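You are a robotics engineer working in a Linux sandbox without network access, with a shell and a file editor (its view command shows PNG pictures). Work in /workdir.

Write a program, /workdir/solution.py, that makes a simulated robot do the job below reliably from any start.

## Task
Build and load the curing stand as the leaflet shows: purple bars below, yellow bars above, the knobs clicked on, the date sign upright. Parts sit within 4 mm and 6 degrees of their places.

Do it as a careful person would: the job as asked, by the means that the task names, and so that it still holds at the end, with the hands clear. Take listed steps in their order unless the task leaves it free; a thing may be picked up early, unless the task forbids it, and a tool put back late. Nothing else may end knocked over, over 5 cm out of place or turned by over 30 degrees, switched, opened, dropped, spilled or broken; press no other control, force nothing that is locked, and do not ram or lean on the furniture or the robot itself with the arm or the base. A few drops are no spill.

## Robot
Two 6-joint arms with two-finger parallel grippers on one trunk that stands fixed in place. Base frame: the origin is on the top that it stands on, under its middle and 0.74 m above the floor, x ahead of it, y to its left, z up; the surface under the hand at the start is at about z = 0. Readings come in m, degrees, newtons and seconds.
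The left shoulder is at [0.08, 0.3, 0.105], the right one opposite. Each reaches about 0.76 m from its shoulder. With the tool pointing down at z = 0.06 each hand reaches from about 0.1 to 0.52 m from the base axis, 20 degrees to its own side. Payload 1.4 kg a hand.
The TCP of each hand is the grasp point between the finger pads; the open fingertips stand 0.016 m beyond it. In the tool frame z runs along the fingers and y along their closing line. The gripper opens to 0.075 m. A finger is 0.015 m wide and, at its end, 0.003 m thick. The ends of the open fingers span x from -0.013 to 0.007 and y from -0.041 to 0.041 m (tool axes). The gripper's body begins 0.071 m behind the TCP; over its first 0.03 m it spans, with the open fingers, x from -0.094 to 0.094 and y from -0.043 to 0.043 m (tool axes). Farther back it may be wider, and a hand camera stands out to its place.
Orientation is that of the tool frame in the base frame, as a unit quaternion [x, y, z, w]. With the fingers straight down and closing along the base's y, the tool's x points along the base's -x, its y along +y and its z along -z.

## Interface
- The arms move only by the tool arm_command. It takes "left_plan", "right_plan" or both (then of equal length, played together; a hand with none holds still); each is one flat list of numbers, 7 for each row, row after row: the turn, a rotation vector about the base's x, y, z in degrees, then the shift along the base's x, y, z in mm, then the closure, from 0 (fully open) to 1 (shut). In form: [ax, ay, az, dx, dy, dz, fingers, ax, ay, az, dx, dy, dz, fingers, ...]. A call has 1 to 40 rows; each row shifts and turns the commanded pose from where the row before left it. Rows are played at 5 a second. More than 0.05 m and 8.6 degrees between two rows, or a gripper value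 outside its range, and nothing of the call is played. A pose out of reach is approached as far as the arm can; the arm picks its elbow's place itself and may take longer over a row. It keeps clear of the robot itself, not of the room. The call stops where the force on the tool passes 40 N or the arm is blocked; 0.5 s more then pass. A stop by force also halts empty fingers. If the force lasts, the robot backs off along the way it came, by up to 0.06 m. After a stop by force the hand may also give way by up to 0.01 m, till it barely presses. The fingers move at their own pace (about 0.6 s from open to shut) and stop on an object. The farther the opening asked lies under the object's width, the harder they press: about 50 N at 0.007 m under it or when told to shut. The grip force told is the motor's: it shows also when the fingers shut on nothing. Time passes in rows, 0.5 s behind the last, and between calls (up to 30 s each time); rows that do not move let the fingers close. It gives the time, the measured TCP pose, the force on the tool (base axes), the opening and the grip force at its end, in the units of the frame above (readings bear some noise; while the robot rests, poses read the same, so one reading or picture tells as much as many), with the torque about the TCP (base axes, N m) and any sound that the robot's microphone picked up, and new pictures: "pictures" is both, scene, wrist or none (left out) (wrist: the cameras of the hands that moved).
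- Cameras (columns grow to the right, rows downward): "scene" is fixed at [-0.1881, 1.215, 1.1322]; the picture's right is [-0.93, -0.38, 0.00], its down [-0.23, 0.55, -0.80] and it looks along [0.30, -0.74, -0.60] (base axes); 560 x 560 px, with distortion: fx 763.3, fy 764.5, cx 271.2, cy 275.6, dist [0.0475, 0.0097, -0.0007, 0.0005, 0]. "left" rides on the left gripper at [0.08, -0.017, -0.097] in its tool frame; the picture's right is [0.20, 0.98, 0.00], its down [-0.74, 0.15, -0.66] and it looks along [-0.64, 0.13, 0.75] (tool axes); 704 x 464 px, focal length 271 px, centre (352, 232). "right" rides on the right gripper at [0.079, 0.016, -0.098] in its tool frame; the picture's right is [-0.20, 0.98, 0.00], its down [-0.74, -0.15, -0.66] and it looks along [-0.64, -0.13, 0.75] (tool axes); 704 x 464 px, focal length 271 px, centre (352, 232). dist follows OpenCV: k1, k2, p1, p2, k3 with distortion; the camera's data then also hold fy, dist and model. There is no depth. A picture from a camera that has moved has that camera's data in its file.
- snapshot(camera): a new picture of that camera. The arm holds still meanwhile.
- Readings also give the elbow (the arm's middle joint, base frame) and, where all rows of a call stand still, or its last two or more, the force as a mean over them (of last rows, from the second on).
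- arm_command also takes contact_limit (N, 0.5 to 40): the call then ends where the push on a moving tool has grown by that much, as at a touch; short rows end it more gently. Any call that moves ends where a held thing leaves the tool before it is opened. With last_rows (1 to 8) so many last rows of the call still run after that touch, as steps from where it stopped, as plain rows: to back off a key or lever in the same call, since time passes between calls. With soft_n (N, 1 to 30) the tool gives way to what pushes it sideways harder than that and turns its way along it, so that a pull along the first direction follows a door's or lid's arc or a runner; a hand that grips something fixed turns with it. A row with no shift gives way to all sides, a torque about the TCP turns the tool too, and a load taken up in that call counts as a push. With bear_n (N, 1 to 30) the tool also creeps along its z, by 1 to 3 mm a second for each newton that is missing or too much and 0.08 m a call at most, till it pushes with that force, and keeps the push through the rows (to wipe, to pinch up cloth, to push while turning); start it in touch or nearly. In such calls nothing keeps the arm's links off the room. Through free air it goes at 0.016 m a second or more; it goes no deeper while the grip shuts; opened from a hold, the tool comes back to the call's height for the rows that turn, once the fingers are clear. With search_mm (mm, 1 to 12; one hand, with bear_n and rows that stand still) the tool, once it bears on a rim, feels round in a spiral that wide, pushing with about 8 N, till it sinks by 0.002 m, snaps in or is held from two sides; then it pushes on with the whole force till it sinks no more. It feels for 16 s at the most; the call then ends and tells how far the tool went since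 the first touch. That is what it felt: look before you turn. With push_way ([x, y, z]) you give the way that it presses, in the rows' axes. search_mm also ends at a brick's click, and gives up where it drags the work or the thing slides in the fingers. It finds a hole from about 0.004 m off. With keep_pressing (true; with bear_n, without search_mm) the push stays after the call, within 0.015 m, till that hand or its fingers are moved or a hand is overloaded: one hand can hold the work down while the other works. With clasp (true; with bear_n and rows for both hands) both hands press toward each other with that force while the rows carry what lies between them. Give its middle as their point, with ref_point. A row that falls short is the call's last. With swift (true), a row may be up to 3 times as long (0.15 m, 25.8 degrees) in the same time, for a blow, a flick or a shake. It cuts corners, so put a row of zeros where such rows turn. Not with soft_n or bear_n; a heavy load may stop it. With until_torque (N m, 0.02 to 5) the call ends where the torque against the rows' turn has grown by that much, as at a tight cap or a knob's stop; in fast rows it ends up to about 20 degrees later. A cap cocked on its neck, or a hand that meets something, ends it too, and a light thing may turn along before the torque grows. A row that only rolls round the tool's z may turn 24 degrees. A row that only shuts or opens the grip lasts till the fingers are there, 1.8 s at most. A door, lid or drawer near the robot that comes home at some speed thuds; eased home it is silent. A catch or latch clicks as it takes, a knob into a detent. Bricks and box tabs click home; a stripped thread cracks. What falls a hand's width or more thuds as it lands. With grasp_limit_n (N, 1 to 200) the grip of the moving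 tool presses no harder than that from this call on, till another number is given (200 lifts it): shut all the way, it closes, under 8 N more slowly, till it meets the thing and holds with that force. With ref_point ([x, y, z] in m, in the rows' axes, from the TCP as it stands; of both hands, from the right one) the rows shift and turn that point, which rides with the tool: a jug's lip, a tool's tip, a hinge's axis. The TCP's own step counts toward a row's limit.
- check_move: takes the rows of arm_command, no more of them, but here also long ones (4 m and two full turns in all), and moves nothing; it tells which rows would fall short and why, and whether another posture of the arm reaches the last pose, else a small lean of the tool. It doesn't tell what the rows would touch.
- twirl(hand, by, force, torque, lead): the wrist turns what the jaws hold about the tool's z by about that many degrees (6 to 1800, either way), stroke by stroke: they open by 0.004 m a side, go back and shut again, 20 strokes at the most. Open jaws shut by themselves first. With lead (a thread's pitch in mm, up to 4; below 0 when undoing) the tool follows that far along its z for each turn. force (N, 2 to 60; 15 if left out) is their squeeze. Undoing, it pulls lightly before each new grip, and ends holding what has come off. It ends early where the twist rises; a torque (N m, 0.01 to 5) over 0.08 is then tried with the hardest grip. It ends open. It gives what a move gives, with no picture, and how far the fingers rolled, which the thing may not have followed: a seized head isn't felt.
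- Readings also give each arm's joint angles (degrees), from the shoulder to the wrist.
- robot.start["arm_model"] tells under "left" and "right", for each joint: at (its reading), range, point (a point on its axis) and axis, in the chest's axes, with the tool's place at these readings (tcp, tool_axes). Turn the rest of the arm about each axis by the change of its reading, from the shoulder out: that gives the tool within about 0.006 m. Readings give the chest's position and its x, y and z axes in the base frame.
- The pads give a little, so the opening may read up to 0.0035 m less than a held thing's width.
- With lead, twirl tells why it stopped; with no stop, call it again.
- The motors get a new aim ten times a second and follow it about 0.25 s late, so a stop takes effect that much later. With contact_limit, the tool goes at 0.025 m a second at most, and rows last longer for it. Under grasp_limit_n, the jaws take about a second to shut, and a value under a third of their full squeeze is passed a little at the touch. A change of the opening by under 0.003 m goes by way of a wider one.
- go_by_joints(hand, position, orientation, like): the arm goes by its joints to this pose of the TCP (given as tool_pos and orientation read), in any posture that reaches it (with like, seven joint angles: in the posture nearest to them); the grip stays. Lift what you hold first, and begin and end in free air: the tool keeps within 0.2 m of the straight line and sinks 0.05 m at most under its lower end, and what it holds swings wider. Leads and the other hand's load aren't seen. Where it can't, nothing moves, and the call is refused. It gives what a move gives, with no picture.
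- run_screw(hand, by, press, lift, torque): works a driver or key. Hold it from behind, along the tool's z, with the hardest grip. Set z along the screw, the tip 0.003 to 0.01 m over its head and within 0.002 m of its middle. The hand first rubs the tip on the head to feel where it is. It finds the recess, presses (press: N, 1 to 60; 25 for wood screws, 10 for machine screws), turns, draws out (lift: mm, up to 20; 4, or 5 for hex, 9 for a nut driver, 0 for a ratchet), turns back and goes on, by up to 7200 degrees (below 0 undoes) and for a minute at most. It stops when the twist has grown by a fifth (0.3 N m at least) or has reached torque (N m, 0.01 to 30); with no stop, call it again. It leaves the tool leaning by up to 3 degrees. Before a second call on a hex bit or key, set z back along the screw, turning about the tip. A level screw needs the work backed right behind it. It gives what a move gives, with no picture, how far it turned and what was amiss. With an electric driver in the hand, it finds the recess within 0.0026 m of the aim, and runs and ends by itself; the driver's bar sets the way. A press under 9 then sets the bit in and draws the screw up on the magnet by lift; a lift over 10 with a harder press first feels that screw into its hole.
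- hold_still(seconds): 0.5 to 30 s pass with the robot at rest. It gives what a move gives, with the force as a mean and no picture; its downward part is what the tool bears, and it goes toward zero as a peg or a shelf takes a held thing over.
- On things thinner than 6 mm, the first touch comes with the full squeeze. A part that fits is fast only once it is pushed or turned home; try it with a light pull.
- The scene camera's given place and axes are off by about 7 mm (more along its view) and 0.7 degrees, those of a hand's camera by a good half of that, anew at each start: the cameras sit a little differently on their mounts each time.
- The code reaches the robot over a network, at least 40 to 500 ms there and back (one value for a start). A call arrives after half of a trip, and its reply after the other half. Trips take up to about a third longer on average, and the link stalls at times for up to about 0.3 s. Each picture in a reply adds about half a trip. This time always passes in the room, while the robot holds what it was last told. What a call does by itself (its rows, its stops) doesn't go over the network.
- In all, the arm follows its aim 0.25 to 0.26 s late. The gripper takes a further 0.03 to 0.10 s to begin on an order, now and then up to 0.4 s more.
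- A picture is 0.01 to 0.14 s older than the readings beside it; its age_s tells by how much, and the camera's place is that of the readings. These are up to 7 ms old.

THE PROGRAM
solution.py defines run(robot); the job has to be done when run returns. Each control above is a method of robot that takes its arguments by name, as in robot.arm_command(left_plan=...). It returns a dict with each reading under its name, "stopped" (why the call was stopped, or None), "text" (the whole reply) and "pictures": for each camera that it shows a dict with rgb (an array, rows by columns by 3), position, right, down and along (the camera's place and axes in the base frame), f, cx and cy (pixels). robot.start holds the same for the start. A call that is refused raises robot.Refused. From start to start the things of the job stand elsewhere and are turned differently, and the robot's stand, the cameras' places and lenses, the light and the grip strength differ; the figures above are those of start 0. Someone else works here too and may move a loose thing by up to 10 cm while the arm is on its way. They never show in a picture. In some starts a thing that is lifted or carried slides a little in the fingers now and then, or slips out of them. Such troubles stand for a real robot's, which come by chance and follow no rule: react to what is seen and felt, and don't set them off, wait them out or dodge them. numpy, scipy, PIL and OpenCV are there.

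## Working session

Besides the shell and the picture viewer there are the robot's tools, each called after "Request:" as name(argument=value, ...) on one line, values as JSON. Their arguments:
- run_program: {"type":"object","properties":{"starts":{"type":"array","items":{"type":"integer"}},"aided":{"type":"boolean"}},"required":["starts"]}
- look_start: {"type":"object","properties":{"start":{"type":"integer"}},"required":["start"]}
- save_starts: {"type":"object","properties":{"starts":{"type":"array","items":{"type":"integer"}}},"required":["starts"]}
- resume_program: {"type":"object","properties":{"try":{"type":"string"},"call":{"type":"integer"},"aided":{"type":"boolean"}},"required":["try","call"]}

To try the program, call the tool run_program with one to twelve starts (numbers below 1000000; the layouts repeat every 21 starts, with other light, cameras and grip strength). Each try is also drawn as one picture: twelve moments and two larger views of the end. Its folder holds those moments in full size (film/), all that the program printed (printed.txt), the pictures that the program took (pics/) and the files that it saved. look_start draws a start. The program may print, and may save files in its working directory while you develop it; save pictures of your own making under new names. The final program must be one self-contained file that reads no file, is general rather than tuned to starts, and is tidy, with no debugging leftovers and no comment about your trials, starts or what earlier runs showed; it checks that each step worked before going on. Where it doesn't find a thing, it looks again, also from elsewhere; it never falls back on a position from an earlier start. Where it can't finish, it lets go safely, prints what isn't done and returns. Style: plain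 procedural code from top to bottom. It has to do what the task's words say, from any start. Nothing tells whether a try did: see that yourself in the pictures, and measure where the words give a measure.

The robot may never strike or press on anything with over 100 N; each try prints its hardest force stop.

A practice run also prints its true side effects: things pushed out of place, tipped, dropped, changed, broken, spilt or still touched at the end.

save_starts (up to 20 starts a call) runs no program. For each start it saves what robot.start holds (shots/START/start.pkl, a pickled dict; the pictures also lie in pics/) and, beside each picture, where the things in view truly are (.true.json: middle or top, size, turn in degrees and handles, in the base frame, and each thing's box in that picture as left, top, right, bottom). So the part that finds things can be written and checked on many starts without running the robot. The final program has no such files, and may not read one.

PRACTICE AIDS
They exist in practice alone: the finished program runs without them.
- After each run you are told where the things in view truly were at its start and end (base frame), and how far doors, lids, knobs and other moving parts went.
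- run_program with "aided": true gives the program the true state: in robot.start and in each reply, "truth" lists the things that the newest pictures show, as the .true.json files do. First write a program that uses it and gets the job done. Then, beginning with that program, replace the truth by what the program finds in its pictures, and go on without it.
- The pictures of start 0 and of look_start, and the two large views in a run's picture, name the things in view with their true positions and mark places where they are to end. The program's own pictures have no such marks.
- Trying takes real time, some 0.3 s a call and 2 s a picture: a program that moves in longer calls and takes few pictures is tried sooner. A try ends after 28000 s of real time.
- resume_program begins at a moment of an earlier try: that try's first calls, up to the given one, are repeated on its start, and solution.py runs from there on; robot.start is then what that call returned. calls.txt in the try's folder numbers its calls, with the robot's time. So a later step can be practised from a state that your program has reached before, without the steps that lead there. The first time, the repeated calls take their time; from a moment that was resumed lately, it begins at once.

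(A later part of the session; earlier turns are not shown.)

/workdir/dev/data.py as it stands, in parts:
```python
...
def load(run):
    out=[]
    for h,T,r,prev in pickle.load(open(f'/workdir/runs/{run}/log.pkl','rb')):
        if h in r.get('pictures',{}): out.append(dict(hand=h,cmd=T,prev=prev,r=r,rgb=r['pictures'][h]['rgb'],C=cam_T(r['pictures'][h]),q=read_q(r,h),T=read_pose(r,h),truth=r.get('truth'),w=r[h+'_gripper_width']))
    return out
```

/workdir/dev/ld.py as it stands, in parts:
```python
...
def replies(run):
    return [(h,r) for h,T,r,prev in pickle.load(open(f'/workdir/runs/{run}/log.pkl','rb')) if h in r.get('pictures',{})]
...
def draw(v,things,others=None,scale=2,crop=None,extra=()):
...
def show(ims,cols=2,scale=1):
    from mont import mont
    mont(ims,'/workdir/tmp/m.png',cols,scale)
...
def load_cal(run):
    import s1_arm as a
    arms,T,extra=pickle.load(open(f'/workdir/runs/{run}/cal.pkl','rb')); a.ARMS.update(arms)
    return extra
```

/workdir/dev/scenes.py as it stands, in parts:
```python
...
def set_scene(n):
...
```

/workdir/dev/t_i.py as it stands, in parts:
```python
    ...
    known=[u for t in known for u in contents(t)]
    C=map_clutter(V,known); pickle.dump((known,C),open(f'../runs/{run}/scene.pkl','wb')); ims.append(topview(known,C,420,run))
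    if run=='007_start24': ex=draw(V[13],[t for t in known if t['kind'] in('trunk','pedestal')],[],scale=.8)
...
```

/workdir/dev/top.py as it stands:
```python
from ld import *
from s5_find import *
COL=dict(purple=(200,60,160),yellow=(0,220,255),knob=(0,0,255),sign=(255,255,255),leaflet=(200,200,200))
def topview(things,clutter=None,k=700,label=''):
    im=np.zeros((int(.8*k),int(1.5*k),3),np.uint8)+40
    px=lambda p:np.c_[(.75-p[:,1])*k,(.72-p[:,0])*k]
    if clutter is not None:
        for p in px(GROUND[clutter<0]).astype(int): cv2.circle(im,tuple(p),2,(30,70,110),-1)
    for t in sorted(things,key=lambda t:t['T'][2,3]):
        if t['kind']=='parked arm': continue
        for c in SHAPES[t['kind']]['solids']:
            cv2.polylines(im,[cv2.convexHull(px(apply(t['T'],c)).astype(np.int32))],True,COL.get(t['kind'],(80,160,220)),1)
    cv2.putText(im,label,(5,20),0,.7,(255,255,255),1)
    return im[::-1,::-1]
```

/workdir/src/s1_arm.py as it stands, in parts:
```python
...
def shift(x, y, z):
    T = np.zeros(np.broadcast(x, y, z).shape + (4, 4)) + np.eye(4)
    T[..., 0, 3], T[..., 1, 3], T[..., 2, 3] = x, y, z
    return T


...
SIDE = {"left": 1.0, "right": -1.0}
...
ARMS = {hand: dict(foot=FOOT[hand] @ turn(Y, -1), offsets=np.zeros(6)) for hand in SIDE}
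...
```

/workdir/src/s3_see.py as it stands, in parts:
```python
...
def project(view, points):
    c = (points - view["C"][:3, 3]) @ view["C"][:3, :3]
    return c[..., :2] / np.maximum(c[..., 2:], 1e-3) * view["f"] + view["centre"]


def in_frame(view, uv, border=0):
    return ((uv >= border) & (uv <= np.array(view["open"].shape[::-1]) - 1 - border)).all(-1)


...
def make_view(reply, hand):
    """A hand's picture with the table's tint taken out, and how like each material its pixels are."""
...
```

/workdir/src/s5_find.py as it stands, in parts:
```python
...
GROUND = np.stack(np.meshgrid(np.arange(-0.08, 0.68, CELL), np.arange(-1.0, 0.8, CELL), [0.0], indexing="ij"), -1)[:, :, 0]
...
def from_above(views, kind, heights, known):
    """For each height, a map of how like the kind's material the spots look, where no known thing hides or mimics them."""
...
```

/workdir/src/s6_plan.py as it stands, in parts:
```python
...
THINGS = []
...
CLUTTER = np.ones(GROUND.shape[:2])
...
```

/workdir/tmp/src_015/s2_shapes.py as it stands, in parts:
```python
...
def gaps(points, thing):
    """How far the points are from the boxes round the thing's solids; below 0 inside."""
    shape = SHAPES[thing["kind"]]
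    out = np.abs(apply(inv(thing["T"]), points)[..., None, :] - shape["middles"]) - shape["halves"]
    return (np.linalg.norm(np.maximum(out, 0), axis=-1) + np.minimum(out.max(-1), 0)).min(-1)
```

```bash
cd /workdir; cat src/s9*; cat dev/hook.py; cat dev/build.py; cat dev/ed.py; cat dev/lg.py; cat dev/ld.py; cat dev/sv.py
```

```text
from s8_survey import *


# ---------------------------------------------------------------- taking and placing

# How widely each try feels round for the seat, and how far it sinks in each row.
SEARCHES = np.array([(2, 0.55), (3, 0.4), (4, 0.4), (3, 0.3), (5, 0.3), (4, 0.3)]) / 1000


def see_stand(view, kind):
    """Fits the part of the stand that the next parts go on, and moves all that is built along with it."""
    anchor = the(kind)
    posts = [thing for thing in with_riders(anchor) if thing["kind"] == "post"]
    riders = [("post", inv(anchor["T"]) @ post["T"]) for post in posts]
    seen = refit([view], dict(anchor, riders=riders), spread(0.08, 0.3, 1.5, 0.6), without(anchor, *posts))
    dbg('  stand', kind, '%.2f %d' % (seen['match'], seen['shown']), step_between(anchor['T'], seen['T'])[3:] * 1e3, np.degrees(step_between(anchor['T'], seen['T'])[:3]), 'doubt', seen['doubt'][3:] * 1e3)
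    if seen["match"] > 0.5:
        move_along(the("base"), seen["T"] @ inv(anchor["T"]))
    elif seen["shown"] > 80:
        raise RuntimeError("the stand is not where it was")


def holds(hand, width):
    return -0.0045 < ARMS[hand]["width"] - width < 0.002 and ARMS[hand]["width"] > 0.001


def see_load(view, thing):
    """Fits the held thing, which can only have slid or turned between the pads; gives how far it has newly slid down."""
    if not holds(view["hand"], thing["width"]):
        raise RuntimeError(f"the {thing['kind']} part has slipped")
    back = inv(view["tool"])
    others = [dict(other, T=back @ other["T"]) for other in without(thing)]
    in_hand, down = dict(view, tool=np.eye(4), C=back @ view["C"]), -back[:3, Z] * [1, 0, 1]
    sigma = np.r_[np.radians([0.4, 2.5, 0.4]), 0.0012, 0.0005, 0.0012]
    tries = [refit([in_hand], dict(thing, T=shift(*(drop * down)) @ thing["taken"]), sigma, others) for drop in (0, 0.005, 0.01, 0.015, 0.02)]
    held = max(tries, key=lambda seen: seen["match"] + 0.06 * (seen is tries[0]))
    slid = (held["T"] - thing["taken"])[:3, 3] @ down
    dbg('  load', '%.2f %d' % (held['match'], held['shown']), '(%.2f)' % tries[0]['match'], step_between(thing['taken'], held['T'])[3:] * 1e3, np.degrees(step_between(thing['taken'], held['T'])[:3]), 'doubt', held['doubt'][3:] * 1e3, truth(dict(thing, T=view['tool'] @ held['T'])))
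    if held["match"] > 0.35:
        thing["grip"] = held["T"]
    thing["T"] = view["tool"] @ thing["grip"]
    if held["match"] < SURE or slid < 0.003:
        return 0
    thing["taken"] = held["T"]
    return slid


def widest_opening(hand, tool, width):
    q = joints_of(hand, np.array([backed(tool, distance) for distance in (0.004, 0.016, 0.03)]))
    openings = np.minimum(width + np.array([0.06, 0.04, 0.03, 0.02, 0.014]), OPEN)
    return openings[np.argmax([min(clearance(hand, q, opening, obstacles(hand)).min(), 0.007) for opening in openings])]


def take(robot, move):
    """Looks at the thing from close by, grips it and lifts it. False if it has to be planned for anew."""
    hand, thing, tool = move["hand"], move["thing"], move["take"]
    kind = PARTS[thing["kind"]]
    width = kind["widths"][move["grip"]]
    travel(robot, hand, joints_of(hand, backed(tool, kind["rise"])), widest_opening(hand, tool, width))
    view = look(robot, hand)
    seen = refit([view], thing, spread(2, 2, 3, 1.5) if thing.get("tumbled") else spread(0.15, 2, 3, 0.4), without(thing))
    step = step_between(thing["T"], seen["T"])
    dbg('  target', 'open %.0f' % (ARMS[hand]['opening'] * 1e3), '%.2f %d' % (seen['match'], seen['shown']), step[3:] * 1e3, np.degrees(step[:3]), 'doubt', seen['doubt'][3:] * 1e3, truth(seen))
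    if seen["match"] < SURE:
        raise RuntimeError(f"the {thing['kind']} part is not where it was")
    tool, thing["T"] = seen["T"] @ inv(thing["T"]) @ tool, seen["T"]
    if np.linalg.norm(step[3:]) > 0.008 or np.linalg.norm(step[:3]) > np.radians(8):
        return False
    slide(robot, hand, backed(tool, 0.004))
    if settle(robot, hand, tool, 0.0012) > 0.005:
        raise RuntimeError(f"the hand does not get round the {thing['kind']} part")
    set_jaws(robot, hand, 0)
    dbg('  shut', ARMS[hand]['width'], step_between(tool, tool_now(hand))[3:] * 1e3)
    if not holds(hand, width):
        raise RuntimeError(f"the grip on the {thing['kind']} part has failed")
    grip = shift(*(inv(tool_now(hand)) @ tool)[:3, 3] * [1, 0, 1]) @ inv(kind["grips"][move["grip"]])
    thing.update(grip=grip, taken=grip, width=width, home=(tool_now(hand) @ grip, thing.pop("on", None)))
    ARMS[hand]["load"] = thing
    ease(robot, hand, backed(tool, kind["entry"] + 0.008))
    slide(robot, hand, backed(tool, kind["rise"]))
    return True


def line_up(robot, hand, anchor, seat):
    """Looks at the load and the stand, and gives the tool's pose at which the load is in its seat."""
    thing, view = ARMS[hand]["load"], look(robot, hand)
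    see_load(view, thing)
    if anchor:
        see_stand(view, anchor)
    seat = the(anchor)["T"] @ seat if anchor else seat
    dbg('  miss', step_between(thing['T'], seat)[3:] * 1e3, np.degrees(step_between(thing['T'], seat)[:3]))
    return seat @ inv(thing["grip"])


def snapped(hand):
    return ARMS[hand]["heard"].rfind("snap") > ARMS[hand]["heard"].rfind("pop")


def open_jaws(robot, hand, by):
    relax(robot, hand)
    set_jaws(robot, hand, min(ARMS[hand]["width"] + by, OPEN))


def click_on(robot, hand, goal):
    """Presses the knob harder and harder until it snaps on and stays on when the jaws open."""
    for force in (0, 8, 14, 22):
        if force:
            ease(robot, hand, goal, force=force)
        if snapped(hand):
            open_jaws(robot, hand, 0.008)
            if snapped(hand):
                return True
            set_jaws(robot, hand, 0)
    return False


def seat_load(robot, hand, seat, depth, anchor=None):
    """Carries the load over its seat (a pose on the anchor, or on the table), and feels it in by that depth."""
    thing = ARMS[hand]["load"]
    rise = PARTS[thing["kind"]]["rise"]
    travel(robot, hand, joints_of(hand, up((the(anchor)["T"] @ seat if anchor else seat) @ inv(thing["grip"]), rise)), load=thing)
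    for circle, pace in SEARCHES:
        goal = line_up(robot, hand, anchor, seat)
        slide(robot, hand, up(goal, depth + 0.008))
        settle(robot, hand, up(goal, depth + 0.005))
        goal = line_up(robot, hand, anchor, seat)
        if (np.abs(step_between(tool_now(hand), up(goal, depth + 0.005))[3:]) > [0.0008, 0.0008, 0.003]).any():
            settle(robot, hand, up(goal, depth + 0.005))
        ARMS[hand]["heard"] = ""
        if ease(robot, hand, up(goal, max(depth - 0.0075, -0.001)), pace, circle * (depth > 0)) < 0.0045:
            ease(robot, hand, goal, 0.0015, 0.001 * (depth > 0), 3)
        clicks = thing["kind"] == "knob" and anchor
        slack = 0.006 if clicks else 0.0035
        if tool_now(hand)[Z, 3] - goal[Z, 3] > slack:
            goal = up(goal, see_load(look(robot, hand), thing))
        if tool_now(hand)[Z, 3] - goal[Z, 3] < slack and (not clicks or click_on(robot, hand, goal)):
            return
        relax(robot, hand)
        back_out(robot, hand)
    raise RuntimeError(f"the {thing['kind']} part does not go in")


def let_go(robot, hand):
    """Opens the jaws a little and draws the hand back."""
    ARMS[hand].update(load=None, droop=np.zeros(6))
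    if ARMS[hand]["opening"] == 0:
        open_jaws(robot, hand, 0.015)
    back_out(robot, hand)


def stand_upright(robot, hand, seat):
    """Lets the sign drop to the slot's floor between half-open jaws, and guides its top edge upright with them."""
    sign, slot = ARMS[hand]["load"], place_pose("sign", 0)
    pinched = the("base")["T"] @ seat @ shift(0, 0, 0.037)
    guide = moved(pinched, np.r_[np.radians(5) * slot[:3, X], up(slot, 0.042)[:3, 3] - pinched[:3, 3]]) @ shift(0, 0, -0.037) @ inv(sign["grip"])
    relax(robot, hand)
    for attempt in range(4):
        if attempt:
            ease(robot, hand, guide)
            settle(robot, hand, guide, 0.0012)
        set_jaws(robot, hand, 0.0075)
        if not attempt:
            ease(robot, hand, guide, 0.001)
        set_jaws(robot, hand, 0.018)
        ease(robot, hand, up(guide, 0.025))
        seen = refit([look(robot, hand)], dict(sign, T=slot), spread(3, 0.5, 0.5, 0.7), without(sign))
        dbg('  upright', '%.2f %d' % (seen['match'], seen['shown']), (inv(slot) @ seen['T'])[:3, 3] * 1e3, np.degrees(step_between(np.eye(4), inv(slot) @ seen['T'])[:3]), truth(seen))
        if seen["T"][Z, Z] > np.cos(np.radians(3.5)):
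            break


def check_place(robot, hand, thing):
    """Looks whether the thing that was let go sits in its place."""
    view = look(robot, hand)
    see_stand(view, "deck" if thing["kind"] == "deck" else PARTS[thing["kind"]]["anchor"])
    seen = refit([view], thing, spread(2, 1.5, 1.5, 1.5), without(thing))
    dbg('  check', '%.2f %d' % (seen['match'], seen['shown']), step_between(thing['T'], seen['T'])[3:] * 1e3, np.degrees(step_between(thing['T'], seen['T'])[:3]), 'doubt', seen['doubt'][3:] * 1e3, truth(thing))
    if thing["kind"] != "knob" and seen["shown"] > 15 and (seen["match"] < 0.4 or not sits_in(seen, thing["place"])):
        del thing["place"], thing["on"]
        thing.update(T=seen["T"], tumbled=True)
        raise RuntimeError(f"the {thing['kind']} part is not in its place")


def choose_move(robot, kind, chance):
    """Plans the next move for a part of that kind, and makes sure that the arm can go through with it."""
    for _ in range(40):
        move = plan_move(kind, chance)
        hand, rise = move["hand"], PARTS[kind]["rise"]
        dbg(kind, hand, 'grip', move['grip'], 'place', move['place'], '%.1f' % move['rating'], move['thing']['T'][:3, 3])
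        park(robot, "left" if hand == "right" else "right")
        load, width = dict(kind=kind, grip=inv(PARTS[kind]["grips"][move["grip"]])), PARTS[kind]["widths"][move["grip"]]
        ends = joints_of(hand, np.array([backed(move["take"], rise), up(move["put"], rise)]))
        strikes = 2 * [tool for tool in (move["take"], move["put"]) if not in_reach(robot, hand, tool)]
        if not strikes and find_path(hand, *ends, width, obstacles(hand, move["thing"]), load) is None:
            strikes = [move["take"], move["put"]]
        if not strikes:
            return move
        STRUCK[hand] += [joints_of(hand, tool) for tool in strikes]
    raise RuntimeError(f"no hand gets to a {kind} part and its place")


def carry_out(robot, move):
    """Takes one part and sets it in its place, or on a spot of the table."""
    hand, thing = move["hand"], move["thing"]
    kind = PARTS[thing["kind"]]
    seat = move["put"] @ inv(kind["grips"][move["grip"]])
    if move["place"] is not None:
        seat = inv(the(kind["anchor"])["T"]) @ seat
    if thing["kind"] == "deck" and move["place"] is not None:  # once in the hand, it hides the posts
        travel(robot, hand, joints_of(hand, up(move["put"], kind["rise"])))
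        see_stand(look(robot, hand), "base")
    if not take(robot, move):
        return
    if move["place"] is None:
        seat_load(robot, hand, seat, 0)
        thing.update(T=seat, tumbled=False)
        let_go(robot, hand)
        return
    seat_load(robot, hand, seat, kind["entry"] - kind["releases"][move["grip"], Z, 3], kind["anchor"])
    thing.update(T=place_pose(thing["kind"], move["place"]), place=move["place"], on="base", tumbled=False)
    if thing["kind"] == "sign":
        stand_upright(robot, hand, seat)
    let_go(robot, hand)
    check_place(robot, hand, thing)


def put_back(robot, hand):
    """Sets the load down where it was taken; if that has failed before, on whatever lies under it."""
    thing = ARMS[hand]["load"]
    home, carrier = thing.pop("home", (None, None))
    relax(robot, hand)
    if home is None:
        take_stock(robot.arm_command(**{hand + "_plan": [0, 0, 0, 0, 0, -10, 1] * 35}, contact_limit=8), hand)
        thing.update(T=tool_now(hand) @ thing["grip"], tumbled=True)
        ARMS[hand]["hover"] = tool_now(hand)[Z, 3] + 0.04
        return
    back_out(robot, hand)
    seat_load(robot, hand, home, PARTS[thing["kind"]]["entry"] if carrier else 0)
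    thing.update(T=home, **({"on": carrier} if carrier else {}))


def clear_hands(robot):
    """Puts back what a hand still holds, notes what it has lost, and parks both hands."""
    for hand, arm in ARMS.items():
        thing = arm["load"]
        if thing and "place" not in thing and holds(hand, thing["width"]):
            put_back(robot, hand)
        elif thing and "place" not in thing:
            THINGS[:] = without(thing)
            LOST.append(dict(thing, T=tool_now(hand) @ thing["grip"], match=0))
        if np.abs(arm["aim"] - PARKED).max() > 3:
            let_go(robot, hand)
            park(robot, hand)
            arm["command"] = tool_of(hand, PARKED, told=True)  # after a stop, only a move to a full pose tells the command exactly
            robot.go_by_joints(hand=hand, position=arm["command"][:3, 3].tolist(), like=np.insert(PARKED, 2, 0).tolist(),
                               orientation=Rotation.from_matrix(arm["command"][:3, :3]).as_quat().tolist())


def go_on(robot):
    troubles, in_doubt = 0, any(map(missing, WANTED))
    for _ in range(100):
        kind, move = next((kind for kind in PARTS if free_places(kind)), None), None
        if kind is None or troubles > 7:
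            break
        checkpoint()
        try:
            if in_doubt:
                clear_hands(robot)
                look_again(robot)
                in_doubt = any(map(missing, ("base", "deck")))
                continue
            move = choose_move(robot, kind, min(troubles, 3))
            carry_out(robot, move)
            troubles = 0 if "place" in move["thing"] else troubles
        except (RuntimeError, robot.Refused) as trouble:
            print("Trouble:", trouble)
            troubles, in_doubt = troubles + 1, True
            if move:
                STRUCK[move["hand"]] += [joints_of(move["hand"], move["put" if ARMS[move["hand"]]["load"] else "take"])]
    checkpoint()
    for _ in range(4):
        try:
            clear_hands(robot)
            break
        except (RuntimeError, robot.Refused) as trouble:
            print("Trouble:", trouble)
    left = [f"{len(free_places(kind))} x {kind}" for kind in PARTS if free_places(kind)]
    print("Not done: " + ", ".join(left) if left else "The stand is built and loaded.")


def run(robot):
    raise_hands(robot)
    survey(robot)
    go_on(robot)


# ======== development only
import pickle as _pk, time as _tm, os as _os, traceback as _tb
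np.set_printoptions(precision=2, suppress=True, linewidth=200)
class _Logged:
    def __init__(s, robot, n=0):
        s._r, s.n, s.start, s.Refused = robot, n, robot.start, robot.Refused
        s.f = open('log.pk', 'wb'); s._put('start', {}, robot.start)
    def _put(s, name, kw, r):
        q = dict(r)
        if q.get('pictures'):
            q['pictures'] = {k: dict(p, rgb=cv2.imencode('.png', np.asarray(p['rgb']))[1]) for k, p in q['pictures'].items()}
        state = (dict((h, dict(a)) for h, a in ARMS.items()), [dict(t) for t in THINGS]) if q.get('pictures') else None
        _pk.dump((s.n, name, kw, q, state), s.f); s.f.flush()
    def __getattr__(s, name):
        def call(**kw):
            try: r = getattr(s._r, name)(**kw)
            except s.Refused as e: print('REFUSED', name, e); raise
            s.n += 1; s._put(name, kw, r); CALL[0] = s.n
            if r.get('truth'): TRUTH[:] = r['truth']
            if r.get('heard') and r['heard'] != 'snap': print('  [%d] heard: %s' % (s.n, r['heard']))
            if r.get('stopped'): print('  [%d] stopped: %s' % (s.n, r['stopped']))
            return r
        return call
CALL = [0]; TRUTH = []
def truth(thing):
    if not TRUTH: return ''
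    c = apply(thing['T'], np.vstack(SHAPES[thing['kind']]['solids'])); c = (c.min(0) + c.max(0)) / 2
    t = min(TRUTH, key=lambda t: np.linalg.norm(t['centre'] - c))
    return 'TRUE %s %s yaw %s tilt %s' % (t['name'].split()[-1], np.array(t['centre']) * 1e3, t['yaw'], t['tilt'])
def dbg(*a): print('[%d]' % CALL[0], *a)
def checkpoint(): _pk.dump((ARMS, THINGS, CLUTTER.astype(np.float32), CALIBRATION), open('cp%03d.pk' % CALL[0], 'wb'))
def restore(robot):
    run_, n = open('/workdir/dev/resume.txt').read().split()
    a, t, c, cal = _pk.load(open('/workdir/runs/%s/cp%03d.pk' % (run_, int(n)), 'rb'))
    for h in a: a[h].setdefault('aim', joints_of(h, a[h]['command'], True)); a[h].setdefault('load', None)
    ARMS.update(a); THINGS[:] = t; CLUTTER[:] = c; CALIBRATION[:] = cal; robot.n = CALL[0] = int(n)
_run = run
def run(robot):
    t0 = _tm.time(); robot = _Logged(robot)
    try:
        if robot.start['t'] > 1: restore(robot); go_on(robot)
        else: _run(robot)
    except Exception: print(_tb.format_exc())
    print(' ' * 2400 + 'real %.0f s, cpu %.0f s' % (_tm.time() - t0, _tm.process_time()))
import sys,glob,re
extra=[a for a in sys.argv[1:] if a.endswith('.py')]
text=''
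for f in sorted(glob.glob('/workdir/src/s*.py'))+extra:
    s=re.sub(r'^from s\d\w*_\w+ import \*\n','',open(f).read(),flags=re.M)
    if 'final' in sys.argv: s=re.sub(r'^ *(dbg|checkpoint)\(.*\n','',s,flags=re.M)
    text+=s
if 'final' not in sys.argv: text+=open('/workdir/dev/hook.py').read()
open('/workdir/solution.py','w').write(text); compile(text,'s','exec'); print(text.count('\n'),'lines')
def P(n):
    import glob; return glob.glob('/workdir/src/s%s_*.py'%n)[0]
def sub(n,a,b,new):
    p=P(n); s=open(p).read(); assert s.count(a)==1,(p,a,s.count(a)); i=s.index(a); j=s.index(b,i) if b else len(s); open(p,'w').write(s[:i]+new+s[j:])
def rep(n,a,new):
    p=P(n); s=open(p).read(); assert s.count(a)==1,(p,a,s.count(a)); open(p,'w').write(s.replace(a,new))
from ld import *
from s6_plan import *
def runs(n): return sorted(glob.glob('/workdir/runs/%03d_*'%n))
def log(run):
    if isinstance(run,int): run=runs(run)[0]
    elif '/' not in run: run='/workdir/runs/'+run
    out={}
    with open(run+'/log.pk','rb') as f:
        while True:
            try: n,name,kw,r,state=pickle.load(f)
            except EOFError: break
            out[n]=(name,kw,r,state)
    return out
def view_at(L,n,hand=None):
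    name,kw,r,state=L[n]; hand=hand or list(r['pictures'])[0]
    r=dict(r,pictures={k:dict(p,rgb=cv2.imdecode(p['rgb'],1)) for k,p in r['pictures'].items()})
    ARMS.update(state[0]); THINGS[:]=state[1]
    return make_view(r,hand)
def pics(L): return [n for n in L if L[n][2].get('pictures') and L[n][0]!='start']
def commands(L,h):
    T=told_tool(L[min(L)][2],h); out={}
    for n in L:
        for row in np.reshape(L[n][1].get(h+'_plan',[]),(-1,7)): T=moved(T,np.r_[np.radians(row[:3]),row[3:6]/1e3])
        out[n]=T
    return out
def torque(r,h):
    q=told_joints(r,h); A=tool_of(h,q,True); J=np.array([step_between(A,B) for B in tool_of(h,q+.01*np.eye(6),True)])/np.radians(.01)
    return J@np.r_[r[h+'_ft_torque'],r[h+'_ft_force']]
import sys,pickle,glob; sys.path.insert(0,'/workdir/src')
import numpy as np
np.set_printoptions(precision=2,suppress=True,linewidth=200)
def replies(run):
    return [(h,r) for h,T,r,prev in pickle.load(open(f'/workdir/runs/{run}/log.pkl','rb')) if h in r.get('pictures',{})]
SURV=['006_start2']+sorted(f.split('/')[-1] for f in glob.glob('/workdir/runs/007_*') if glob.glob(f+'/log.pkl'))
import cv2
def init(R):
    import s1_arm as a, s4_cal as c
    c.CALIBRATION[:]=0
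    for hand in a.SIDE:
        r=[r for h,r in R if h==hand][0]
        a.ARMS[hand]=dict(foot=a.FOOT[hand]@a.turn(1,-1),offsets=np.zeros(6),mount=a.inv(a.told_tool(r,hand))@a.told_camera(r['pictures'][hand]))
def draw(v,things,others=None,scale=2,crop=None,extra=()):
    import s3_see as s
    im=cv2.resize(np.clip(v['image'],0,255).astype(np.uint8)[:,:,::-1],None,fx=scale,fy=scale,interpolation=cv2.INTER_CUBIC); U=[]
    for t in things:
        uv=s.seen_edges(v,t,others if others is not None else list(things)+s.hand_parts(v))['uv']; U.append(uv)
        for p in uv: cv2.circle(im,tuple((((p+.5)*scale-.5)*16).astype(int)),10,(255,0,0) if t['kind'] not in('purple',) else (0,255,0),-1,cv2.LINE_AA,4)
    if isinstance(crop,str):
        a=np.vstack(U); crop=np.r_[np.maximum(a.min(0)-14,0),a.max(0)+14] if len(a) else [0,0,50,50]
    if crop is not None:
        c=(np.array(crop)*scale).astype(int); im=im[c[1]:c[3],c[0]:c[2]]
    return im
def show(ims,cols=2,scale=1):
    from mont import mont
    mont(ims,'/workdir/tmp/m.png',cols,scale)
KIND={'curing stand base':'base','slatted deck':'deck','corner post':'post','new lavender soap bar':'purple','new calendula soap bar':'yellow','date sign':'sign','post knob':'knob'}
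def truth_things(R):
    import s1_arm as a
    out={}
    for h,r in R:
        for t in r.get('truth') or []:
            k=KIND[t['name']]; c=t['centre']
            z={'purple':.03,'yellow':.03,'post':.006,'sign':.008}.get(k,0)
            out[(k,round(c[0],2),round(c[1],2))]=dict(kind=k,T=a.shift(c[0],c[1],z)@a.turn(2,t['yaw'])@a.shift(0,0.0145*(k=='base'),0))
    return list(out.values())

def save_cal(run,extra=None):
    import s1_arm as a
    pickle.dump((dict(a.ARMS),None,extra),open(f'/workdir/runs/{run}/cal.pkl','wb'))
def load_cal(run):
    import s1_arm as a
    arms,T,extra=pickle.load(open(f'/workdir/runs/{run}/cal.pkl','rb')); a.ARMS.update(arms)
    return extra
from lg import *
import s8_survey as S, s4_cal
from s8_survey import *
import time
S.dbg=print
def survey_views(run):
    L=log(run); r0=L[0][2]
    CALIBRATION[:]=0
    for hand in SIDE:
        ARMS[hand].clear(); ARMS[hand].update(foot=FOOT[hand]@turn(1,-1),offsets=np.zeros(6),mount=inv(told_tool(r0,hand))@told_camera(r0['pictures'][hand]))
    R=[L[n][2] for n in pics(L)[:16]]
    return L,[dict(r,pictures={k:dict(p,rgb=cv2.imdecode(p['rgb'],1)) for k,p in r['pictures'].items()}) for r in R]
def replay(run):
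    L,R=survey_views(run); it=iter(R); V=[]
    S.swing_to=lambda *a: None
    def look(robot,hand): V.append(make_view(next(it),hand)); return V[-1]
    S.look=look; S.survey(None); return L,V
if __name__=='__main__':
    f0=S.find
    def find(views,kind,*a,**k):
        out=f0(views,kind,*a,**k); print(kind,[(t['T'][:2,3].round(3),round(np.degrees(np.arctan2(t['T'][1,0],t['T'][0,0]))),round(t['score'],2),round(t['match'],2)) for t in out]); return out
    S.find=find
    t=time.time(); L,V=replay(sys.argv[1]); print(time.time()-t)
    for t in L[0][2]['truth']: print(t['name'],t['centre'],t['yaw'])
    show([draw(V[k],THINGS,scale=1) for k in (8,11,12,13,14,15)],2)
```

```bash
cd /workdir/dev; cat t_j.py; cat scenes.py; cat w1.py; nproc; free -m
```

```text
from scenes import *
import time,sys
MOUNT=shift(0.08,0,-0.097)
for n in (SURV+[6,7,9,10]+list(range(12,20)))[int(sys.argv[1])::2]:
    set_scene(n); t0=time.time(); msg=[]
    for h in SIDE: ARMS[h].setdefault('mount',MOUNT)
    for kind in PARTS:
        sc=[]
        for _ in range(8):
            if not free_places(kind): break
            try: m=plan_move(kind,0)
            except RuntimeError as e:
                loose=[t for t in THINGS if t['kind']==kind and 'place' not in t]; p=free_places(kind)[0]
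                if loose: sc.append('X%s'%loose[0]['T'][:2,3]); loose[0].update(T=place_pose(kind,p),place=p)
                else: THINGS.append(dict(kind=kind,T=place_pose(kind,p),place=p))
                continue
            if m['place'] is None: sc.append('relay%s%.0f'%(m['thing']['T'][:2,3],m['rating'])); m['thing']['T']=m['put']@inv(PARTS[kind]['grips'][m['grip']])
            else:
                if m['rating']<11 or kind in('sign','deck'): sc.append('%s%d:%.1f'%(m['hand'][0],m['grip'],m['rating']))
                m['thing'].update(T=place_pose(kind,m['place']),place=m['place'])
        if sc: msg.append(kind+' '+' '.join(sc))
    print(n,the('base')['T'][:2,3],'%.0fs'%(time.time()-t0),'; '.join(msg),flush=True)
from top import *
from s6_plan import *
import json
def truth_scene(n):
    out={}
    for f in glob.glob(f'/workdir/shots/{n}/pics/*.true.json'):
        for t in json.load(open(f))['things']:
            k=KIND[t['name']]; c=t['centre']; z={'purple':.0296,'yellow':.0296,'post':.006,'sign':.008}.get(k,0)
            out[(k,round(c[0],2),round(c[1],2))]=dict(kind=k,T=shift(c[0],c[1],z)@turn(2,t['yaw'])@shift(0,0.0145*(k=='base'),0))
    A=list(out.values()); of=lambda k:[t for t in A if t['kind']==k]
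    for s in of('sign'): A.append(dict(kind='holder',T=s['T']@shift(0,0,-.008)))
    P=of('post')
    if len(P)==4:
        c=np.mean([t['T'][:3,3] for t in P],0); d=P[0]['T'][:3,3]-P[1]['T'][:3,3]; A.append(dict(kind='rack',T=shift(c[0],c[1],0)@turn(Z,np.degrees(np.arctan2(d[1],d[0])))))
    d=of('deck')[0]['T']; A.append(dict(kind='leaflet',T=shift(d[0,3]+.072,d[1,3]+.2,0)@turn(Y,30)))
    return A+[dict(kind='trunk',T=np.eye(4))]+[dict(kind='pedestal',T=FOOT[h]) for h in SIDE]
def set_scene(n):
    if isinstance(n,str): load_cal(n); A,C=pickle.load(open(f'../runs/{n}/scene.pkl','rb'))
    else:
        A,C=truth_scene(n),1
        for h in SIDE: ARMS[h].update(foot=FOOT[h]@turn(Y,-1),offsets=np.zeros(6))
    for t in A:
        if t['kind']=='sign' and t['T'][0,1]<0: t['T']=t['T']@turn(Z,180)
    THINGS[:]=A; CLUTTER[:]=C
from lg import *
import time
def group(L,n):
    P=[k for k in pics(L) if n-50<k<=n]; 
    V=[view_at(L,k) for k in P]; return P,V
L=log(sys.argv[1]); P,V=group(L,int(sys.argv[2])); V=[v for v in V if v['C'][2,3]>.25 and v['width']<.002]; print(len(V))
for kind in sys.argv[3:]:
  for t in [t for t in THINGS if t['kind']==kind][:3]:
    t0=time.time(); known=without(t); poses=likely_tumbles(V,kind,known); t1=time.time()-t0
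    out=[]
    for sc,T in poses:
        c=dict(kind=kind,T=T); m0=fit(V,c,spread(8,8,5,5),known); m=fit(V,c,spread(3,3,2,2),known); d=inv(t['T'])@c['T']
        out.append((m,sc,c['shown'],np.linalg.norm(d[:3,3])*1e3,np.degrees(np.arccos(abs(d[2,2])))))
    print(kind,t.get('place'),t['T'][:3,3],'own %.2f/%d'%agreement(V,t,known),'%.0fs %.0fs'%(t1,time.time()-t0),' | '.join('%.2f s%.2f n%d %.0fmm %.0f°'%o for o in sorted(out)[::-1][:5]),flush=True)
2
               total        used        free      shared  buff/cache   available
Mem:            3984         347        3552          13         312        3637
Swap:              0           0           0
```

```bash
cd /workdir/dev; export OMP_NUM_THREADS=1 OPENBLAS_NUM_THREADS=1; (timeout 550 python t_j.py 0 > ../tmp/j0.txt 2>&1 &); timeout 550 python t_j.py 1 > ../tmp/j1.txt 2>&1; sleep 5; cat ../tmp/j0.txt ../tmp/j1.txt
```

```text
006_start2 [0.32 0.18] 4s deck l5:15.3; sign l4:15.1
007_start22 [ 0.32 -0.12] 5s deck r8:15.5; sign l5:14.6
007_start25 [0.32 0.2 ] 5s deck l2:15.0; sign l4:14.3
007_start29 [0.31 0.18] 4s deck l2:15.5; yellow l4:10.5; sign l5:14.9
6 [ 0.31 -0.13] 3s deck r12:15.6; sign l5:14.6
9 [ 0.33 -0.21] 3s deck r10:15.1; yellow r21:8.1; sign l37:13.6
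12 [ 0.3  -0.23] 3s deck r10:15.1; sign r4:13.9
14 [ 0.32 -0.  ] 3s deck r6:15.0; sign l4:15.0
16 [0.32 0.09] 3s deck l13:15.3; sign l4:15.0
18 [0.28 0.12] 10s deck l5:15.6; yellow relay[ 0.61 -0.11]15; sign l4:15.0
007_start21 [ 0.25 -0.06] 5s purple r21:10.3; deck r6:15.1; sign l38:11.5
007_start24 [0.18 0.03] 5s deck l4:15.5; yellow l26:6.9; sign l5:14.0
007_start26 [ 0.31 -0.12] 5s deck r8:15.5; yellow X[ 0.27 -0.54]; sign l5:14.5
007_start32 [0.23 0.33] 23s deck l4:14.8; knob relay[0.39 0.78]15; yellow l21:8.8 relay[ 0.19 -0.08]14; sign relay[0.28 0.71]15 l24:13.5
7 [ 0.33 -0.08] 3s deck r6:15.3; sign l5:14.8
10 [0.29 0.18] 3s deck l2:15.2; sign l4:15.1
13 [ 0.3  -0.03] 3s deck r12:15.6; sign l16:12.9
15 [ 0.29 -0.21] 3s deck r9:15.1; yellow r5:10.9; sign r36:14.1
17 [0.31 0.18] 4s deck l5:15.5; sign l4:15.0
19 [0.31 0.28] 3s deck l3:15.1; yellow l5:10.0; sign l5:14.8
```

```bash
cd /workdir/dev; ls ../shots/5/pics ../runs/007_start26 | head -40; cat > t_k.py <<'E'
from scenes import *
MOUNT=shift(0.08,0,-0.097)
set_scene('007_start26')
for h in SIDE: ARMS[h].setdefault('mount',MOUNT)
im=np.zeros(GROUND.shape[:2]+(3,),np.uint8)+255
im[CLUTTER<=0]=(0,0,255)
for t in THINGS:
    g=np.min([gaps((GROUND+[0,0,z]).reshape(-1,3),t) for z in (.005,.03)],0).reshape(GROUND.shape[:2])
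    im[g<0]={'yellow':(0,200,255),'purple':(200,0,200)}.get(t['kind'],(100,100,100))
cv2.imwrite('../tmp/m.png',cv2.resize(im[::-1,::-1],None,fx=3,fy=3,interpolation=cv2.INTER_NEAREST))
for t in THINGS: print(t['kind'],t['T'][:3,3],np.degrees(np.arctan2(t['T'][1,0],t['T'][0,0])).round())
E
python t_k.py
```

```text
../runs/007_start26:
arms.pkl
cal.pkl
calls.txt
film
film.png
fine.pkl
known.pkl
log.pkl
pics
printed.txt
ref.pkl
scene.pkl
solution.py

../shots/5/pics:
000_left.json
000_left.png
000_left.true.json
000_right.json
000_right.png
000_right.true.json
000_scene.json
000_scene.png
000_scene.true.json
trunk [0. 0. 0.] 0.0
pedestal [ 0.06  0.3  -0.  ] -0.0
pedestal [ 0.06 -0.3   0.  ] -0.0
purple [0.24 0.11 0.03] 81.0
purple [0.46 0.11 0.03] 125.0
purple [0.3  0.27 0.03] 147.0
purple [0.43 0.32 0.03] 128.0
base [ 0.31 -0.12  0.  ] -85.0
deck [ 0.45 -0.12  0.  ] 90.0
rack [ 0.38 -0.43 -0.  ] 85.0
post [ 0.38 -0.5   0.01] 85.0
post [ 0.38 -0.45  0.01] 85.0
post [ 0.39 -0.4   0.01] 85.0
post [ 0.39 -0.35  0.01] 85.0
yellow [ 0.19 -0.41  0.03] -9.0
yellow [ 0.16 -0.12  0.03] 108.0
yellow [ 0.5  -0.45  0.03] -3.0
yellow [ 0.27 -0.54  0.03] 1.0
knob [0.17 0.19 0.  ] 3.0
knob [0.31 0.08 0.  ] 1.0
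knob [ 0.08 -0.04  0.  ] 1.0
knob [0.19 0.05 0.  ] -1.0
leaflet [0.52 0.1  0.  ] -0.0
leaflet [ 0.51 -0.81 -0.  ] -1.0
holder [0.38 0.22 0.  ] 87.0
sign [0.38 0.22 0.01] -93.0
```

View /workdir/tmp/m.png

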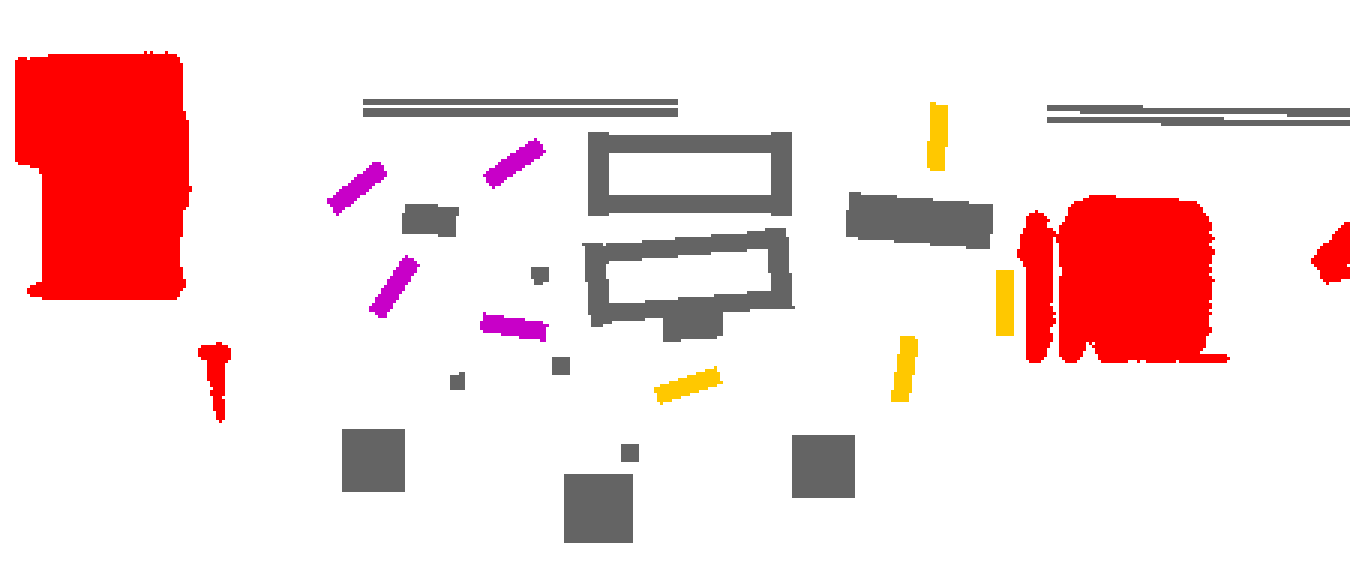

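```bash
cd /workdir/dev; cat > t_l.py <<'E'
from scenes import *
R=replies('007_start26'); load_cal('007_start26')
A,C=pickle.load(open('../runs/007_start26/scene.pkl','rb'))
ims=[]
for h,r in R:
    if h=='right':
        v=make_view(r,h); uv=project(v,np.array([[.27,-.6,.03]]))[0]
        if in_frame(v,uv,40): ims.append(draw(v,[t for t in A if t['kind']=='yellow'],scale=1))
print(len(ims)); show(ims[:4],2)
E
python t_l.py
```

```text
3
```

View /workdir/tmp/m.png

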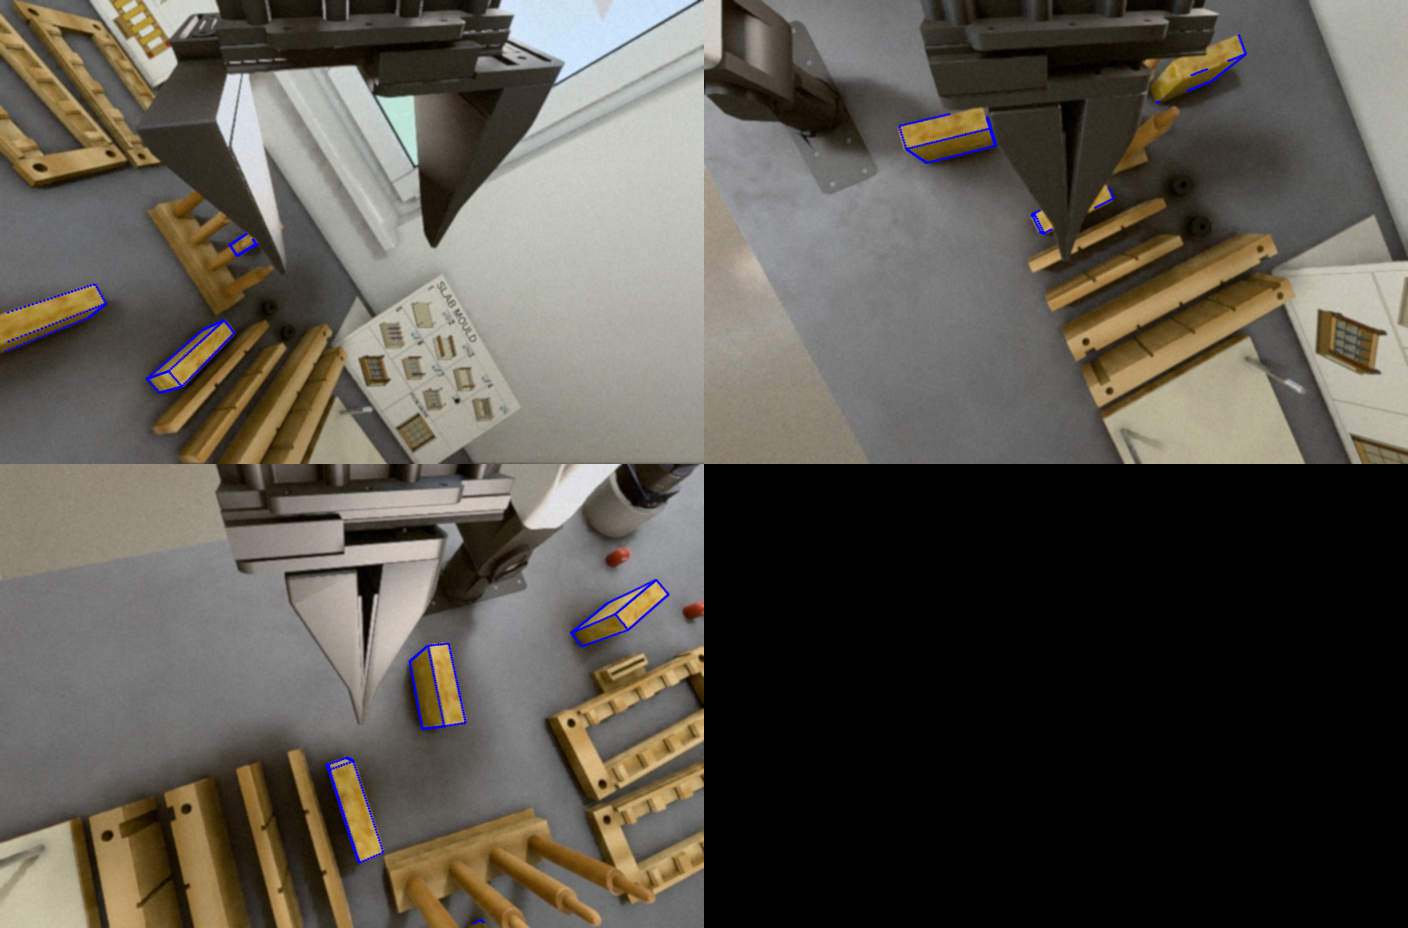

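```bash
cd /workdir/dev; cat > t_m.py <<'E'
from scenes import *
ims=[]
for run in ('007_start26','007_start32','007_start21'):
    R=replies(run); load_cal(run)
    A,C=pickle.load(open(f'../runs/{run}/scene.pkl','rb'))
    V=[make_view(r,h) for h,r in R]
    H=np.arange(0.02,0.125,0.01)
    M=from_above(V,'clutter',H,A)>0.55
    top=np.cumprod(M,0).sum(0)
    im=cv2.applyColorMap((top*23).astype(np.uint8),cv2.COLORMAP_JET); im[top==0]=255
    ims.append(cv2.resize(im[::-1,::-1][30:170],None,fx=3,fy=3,interpolation=cv2.INTER_NEAREST))
leg=cv2.applyColorMap((np.repeat(np.arange(12),1350//12+1)[:1350]*23).astype(np.uint8)[None].repeat(30,0),cv2.COLORMAP_JET)
for k in range(1,12): cv2.putText(leg,'%d'%(10+10*k),(k*113+30,22),0,.7,(0,0,0),2)
cv2.imwrite('../tmp/m.png',np.vstack(ims+[leg]))
E
python t_m.py
```

```text
(no output)
```

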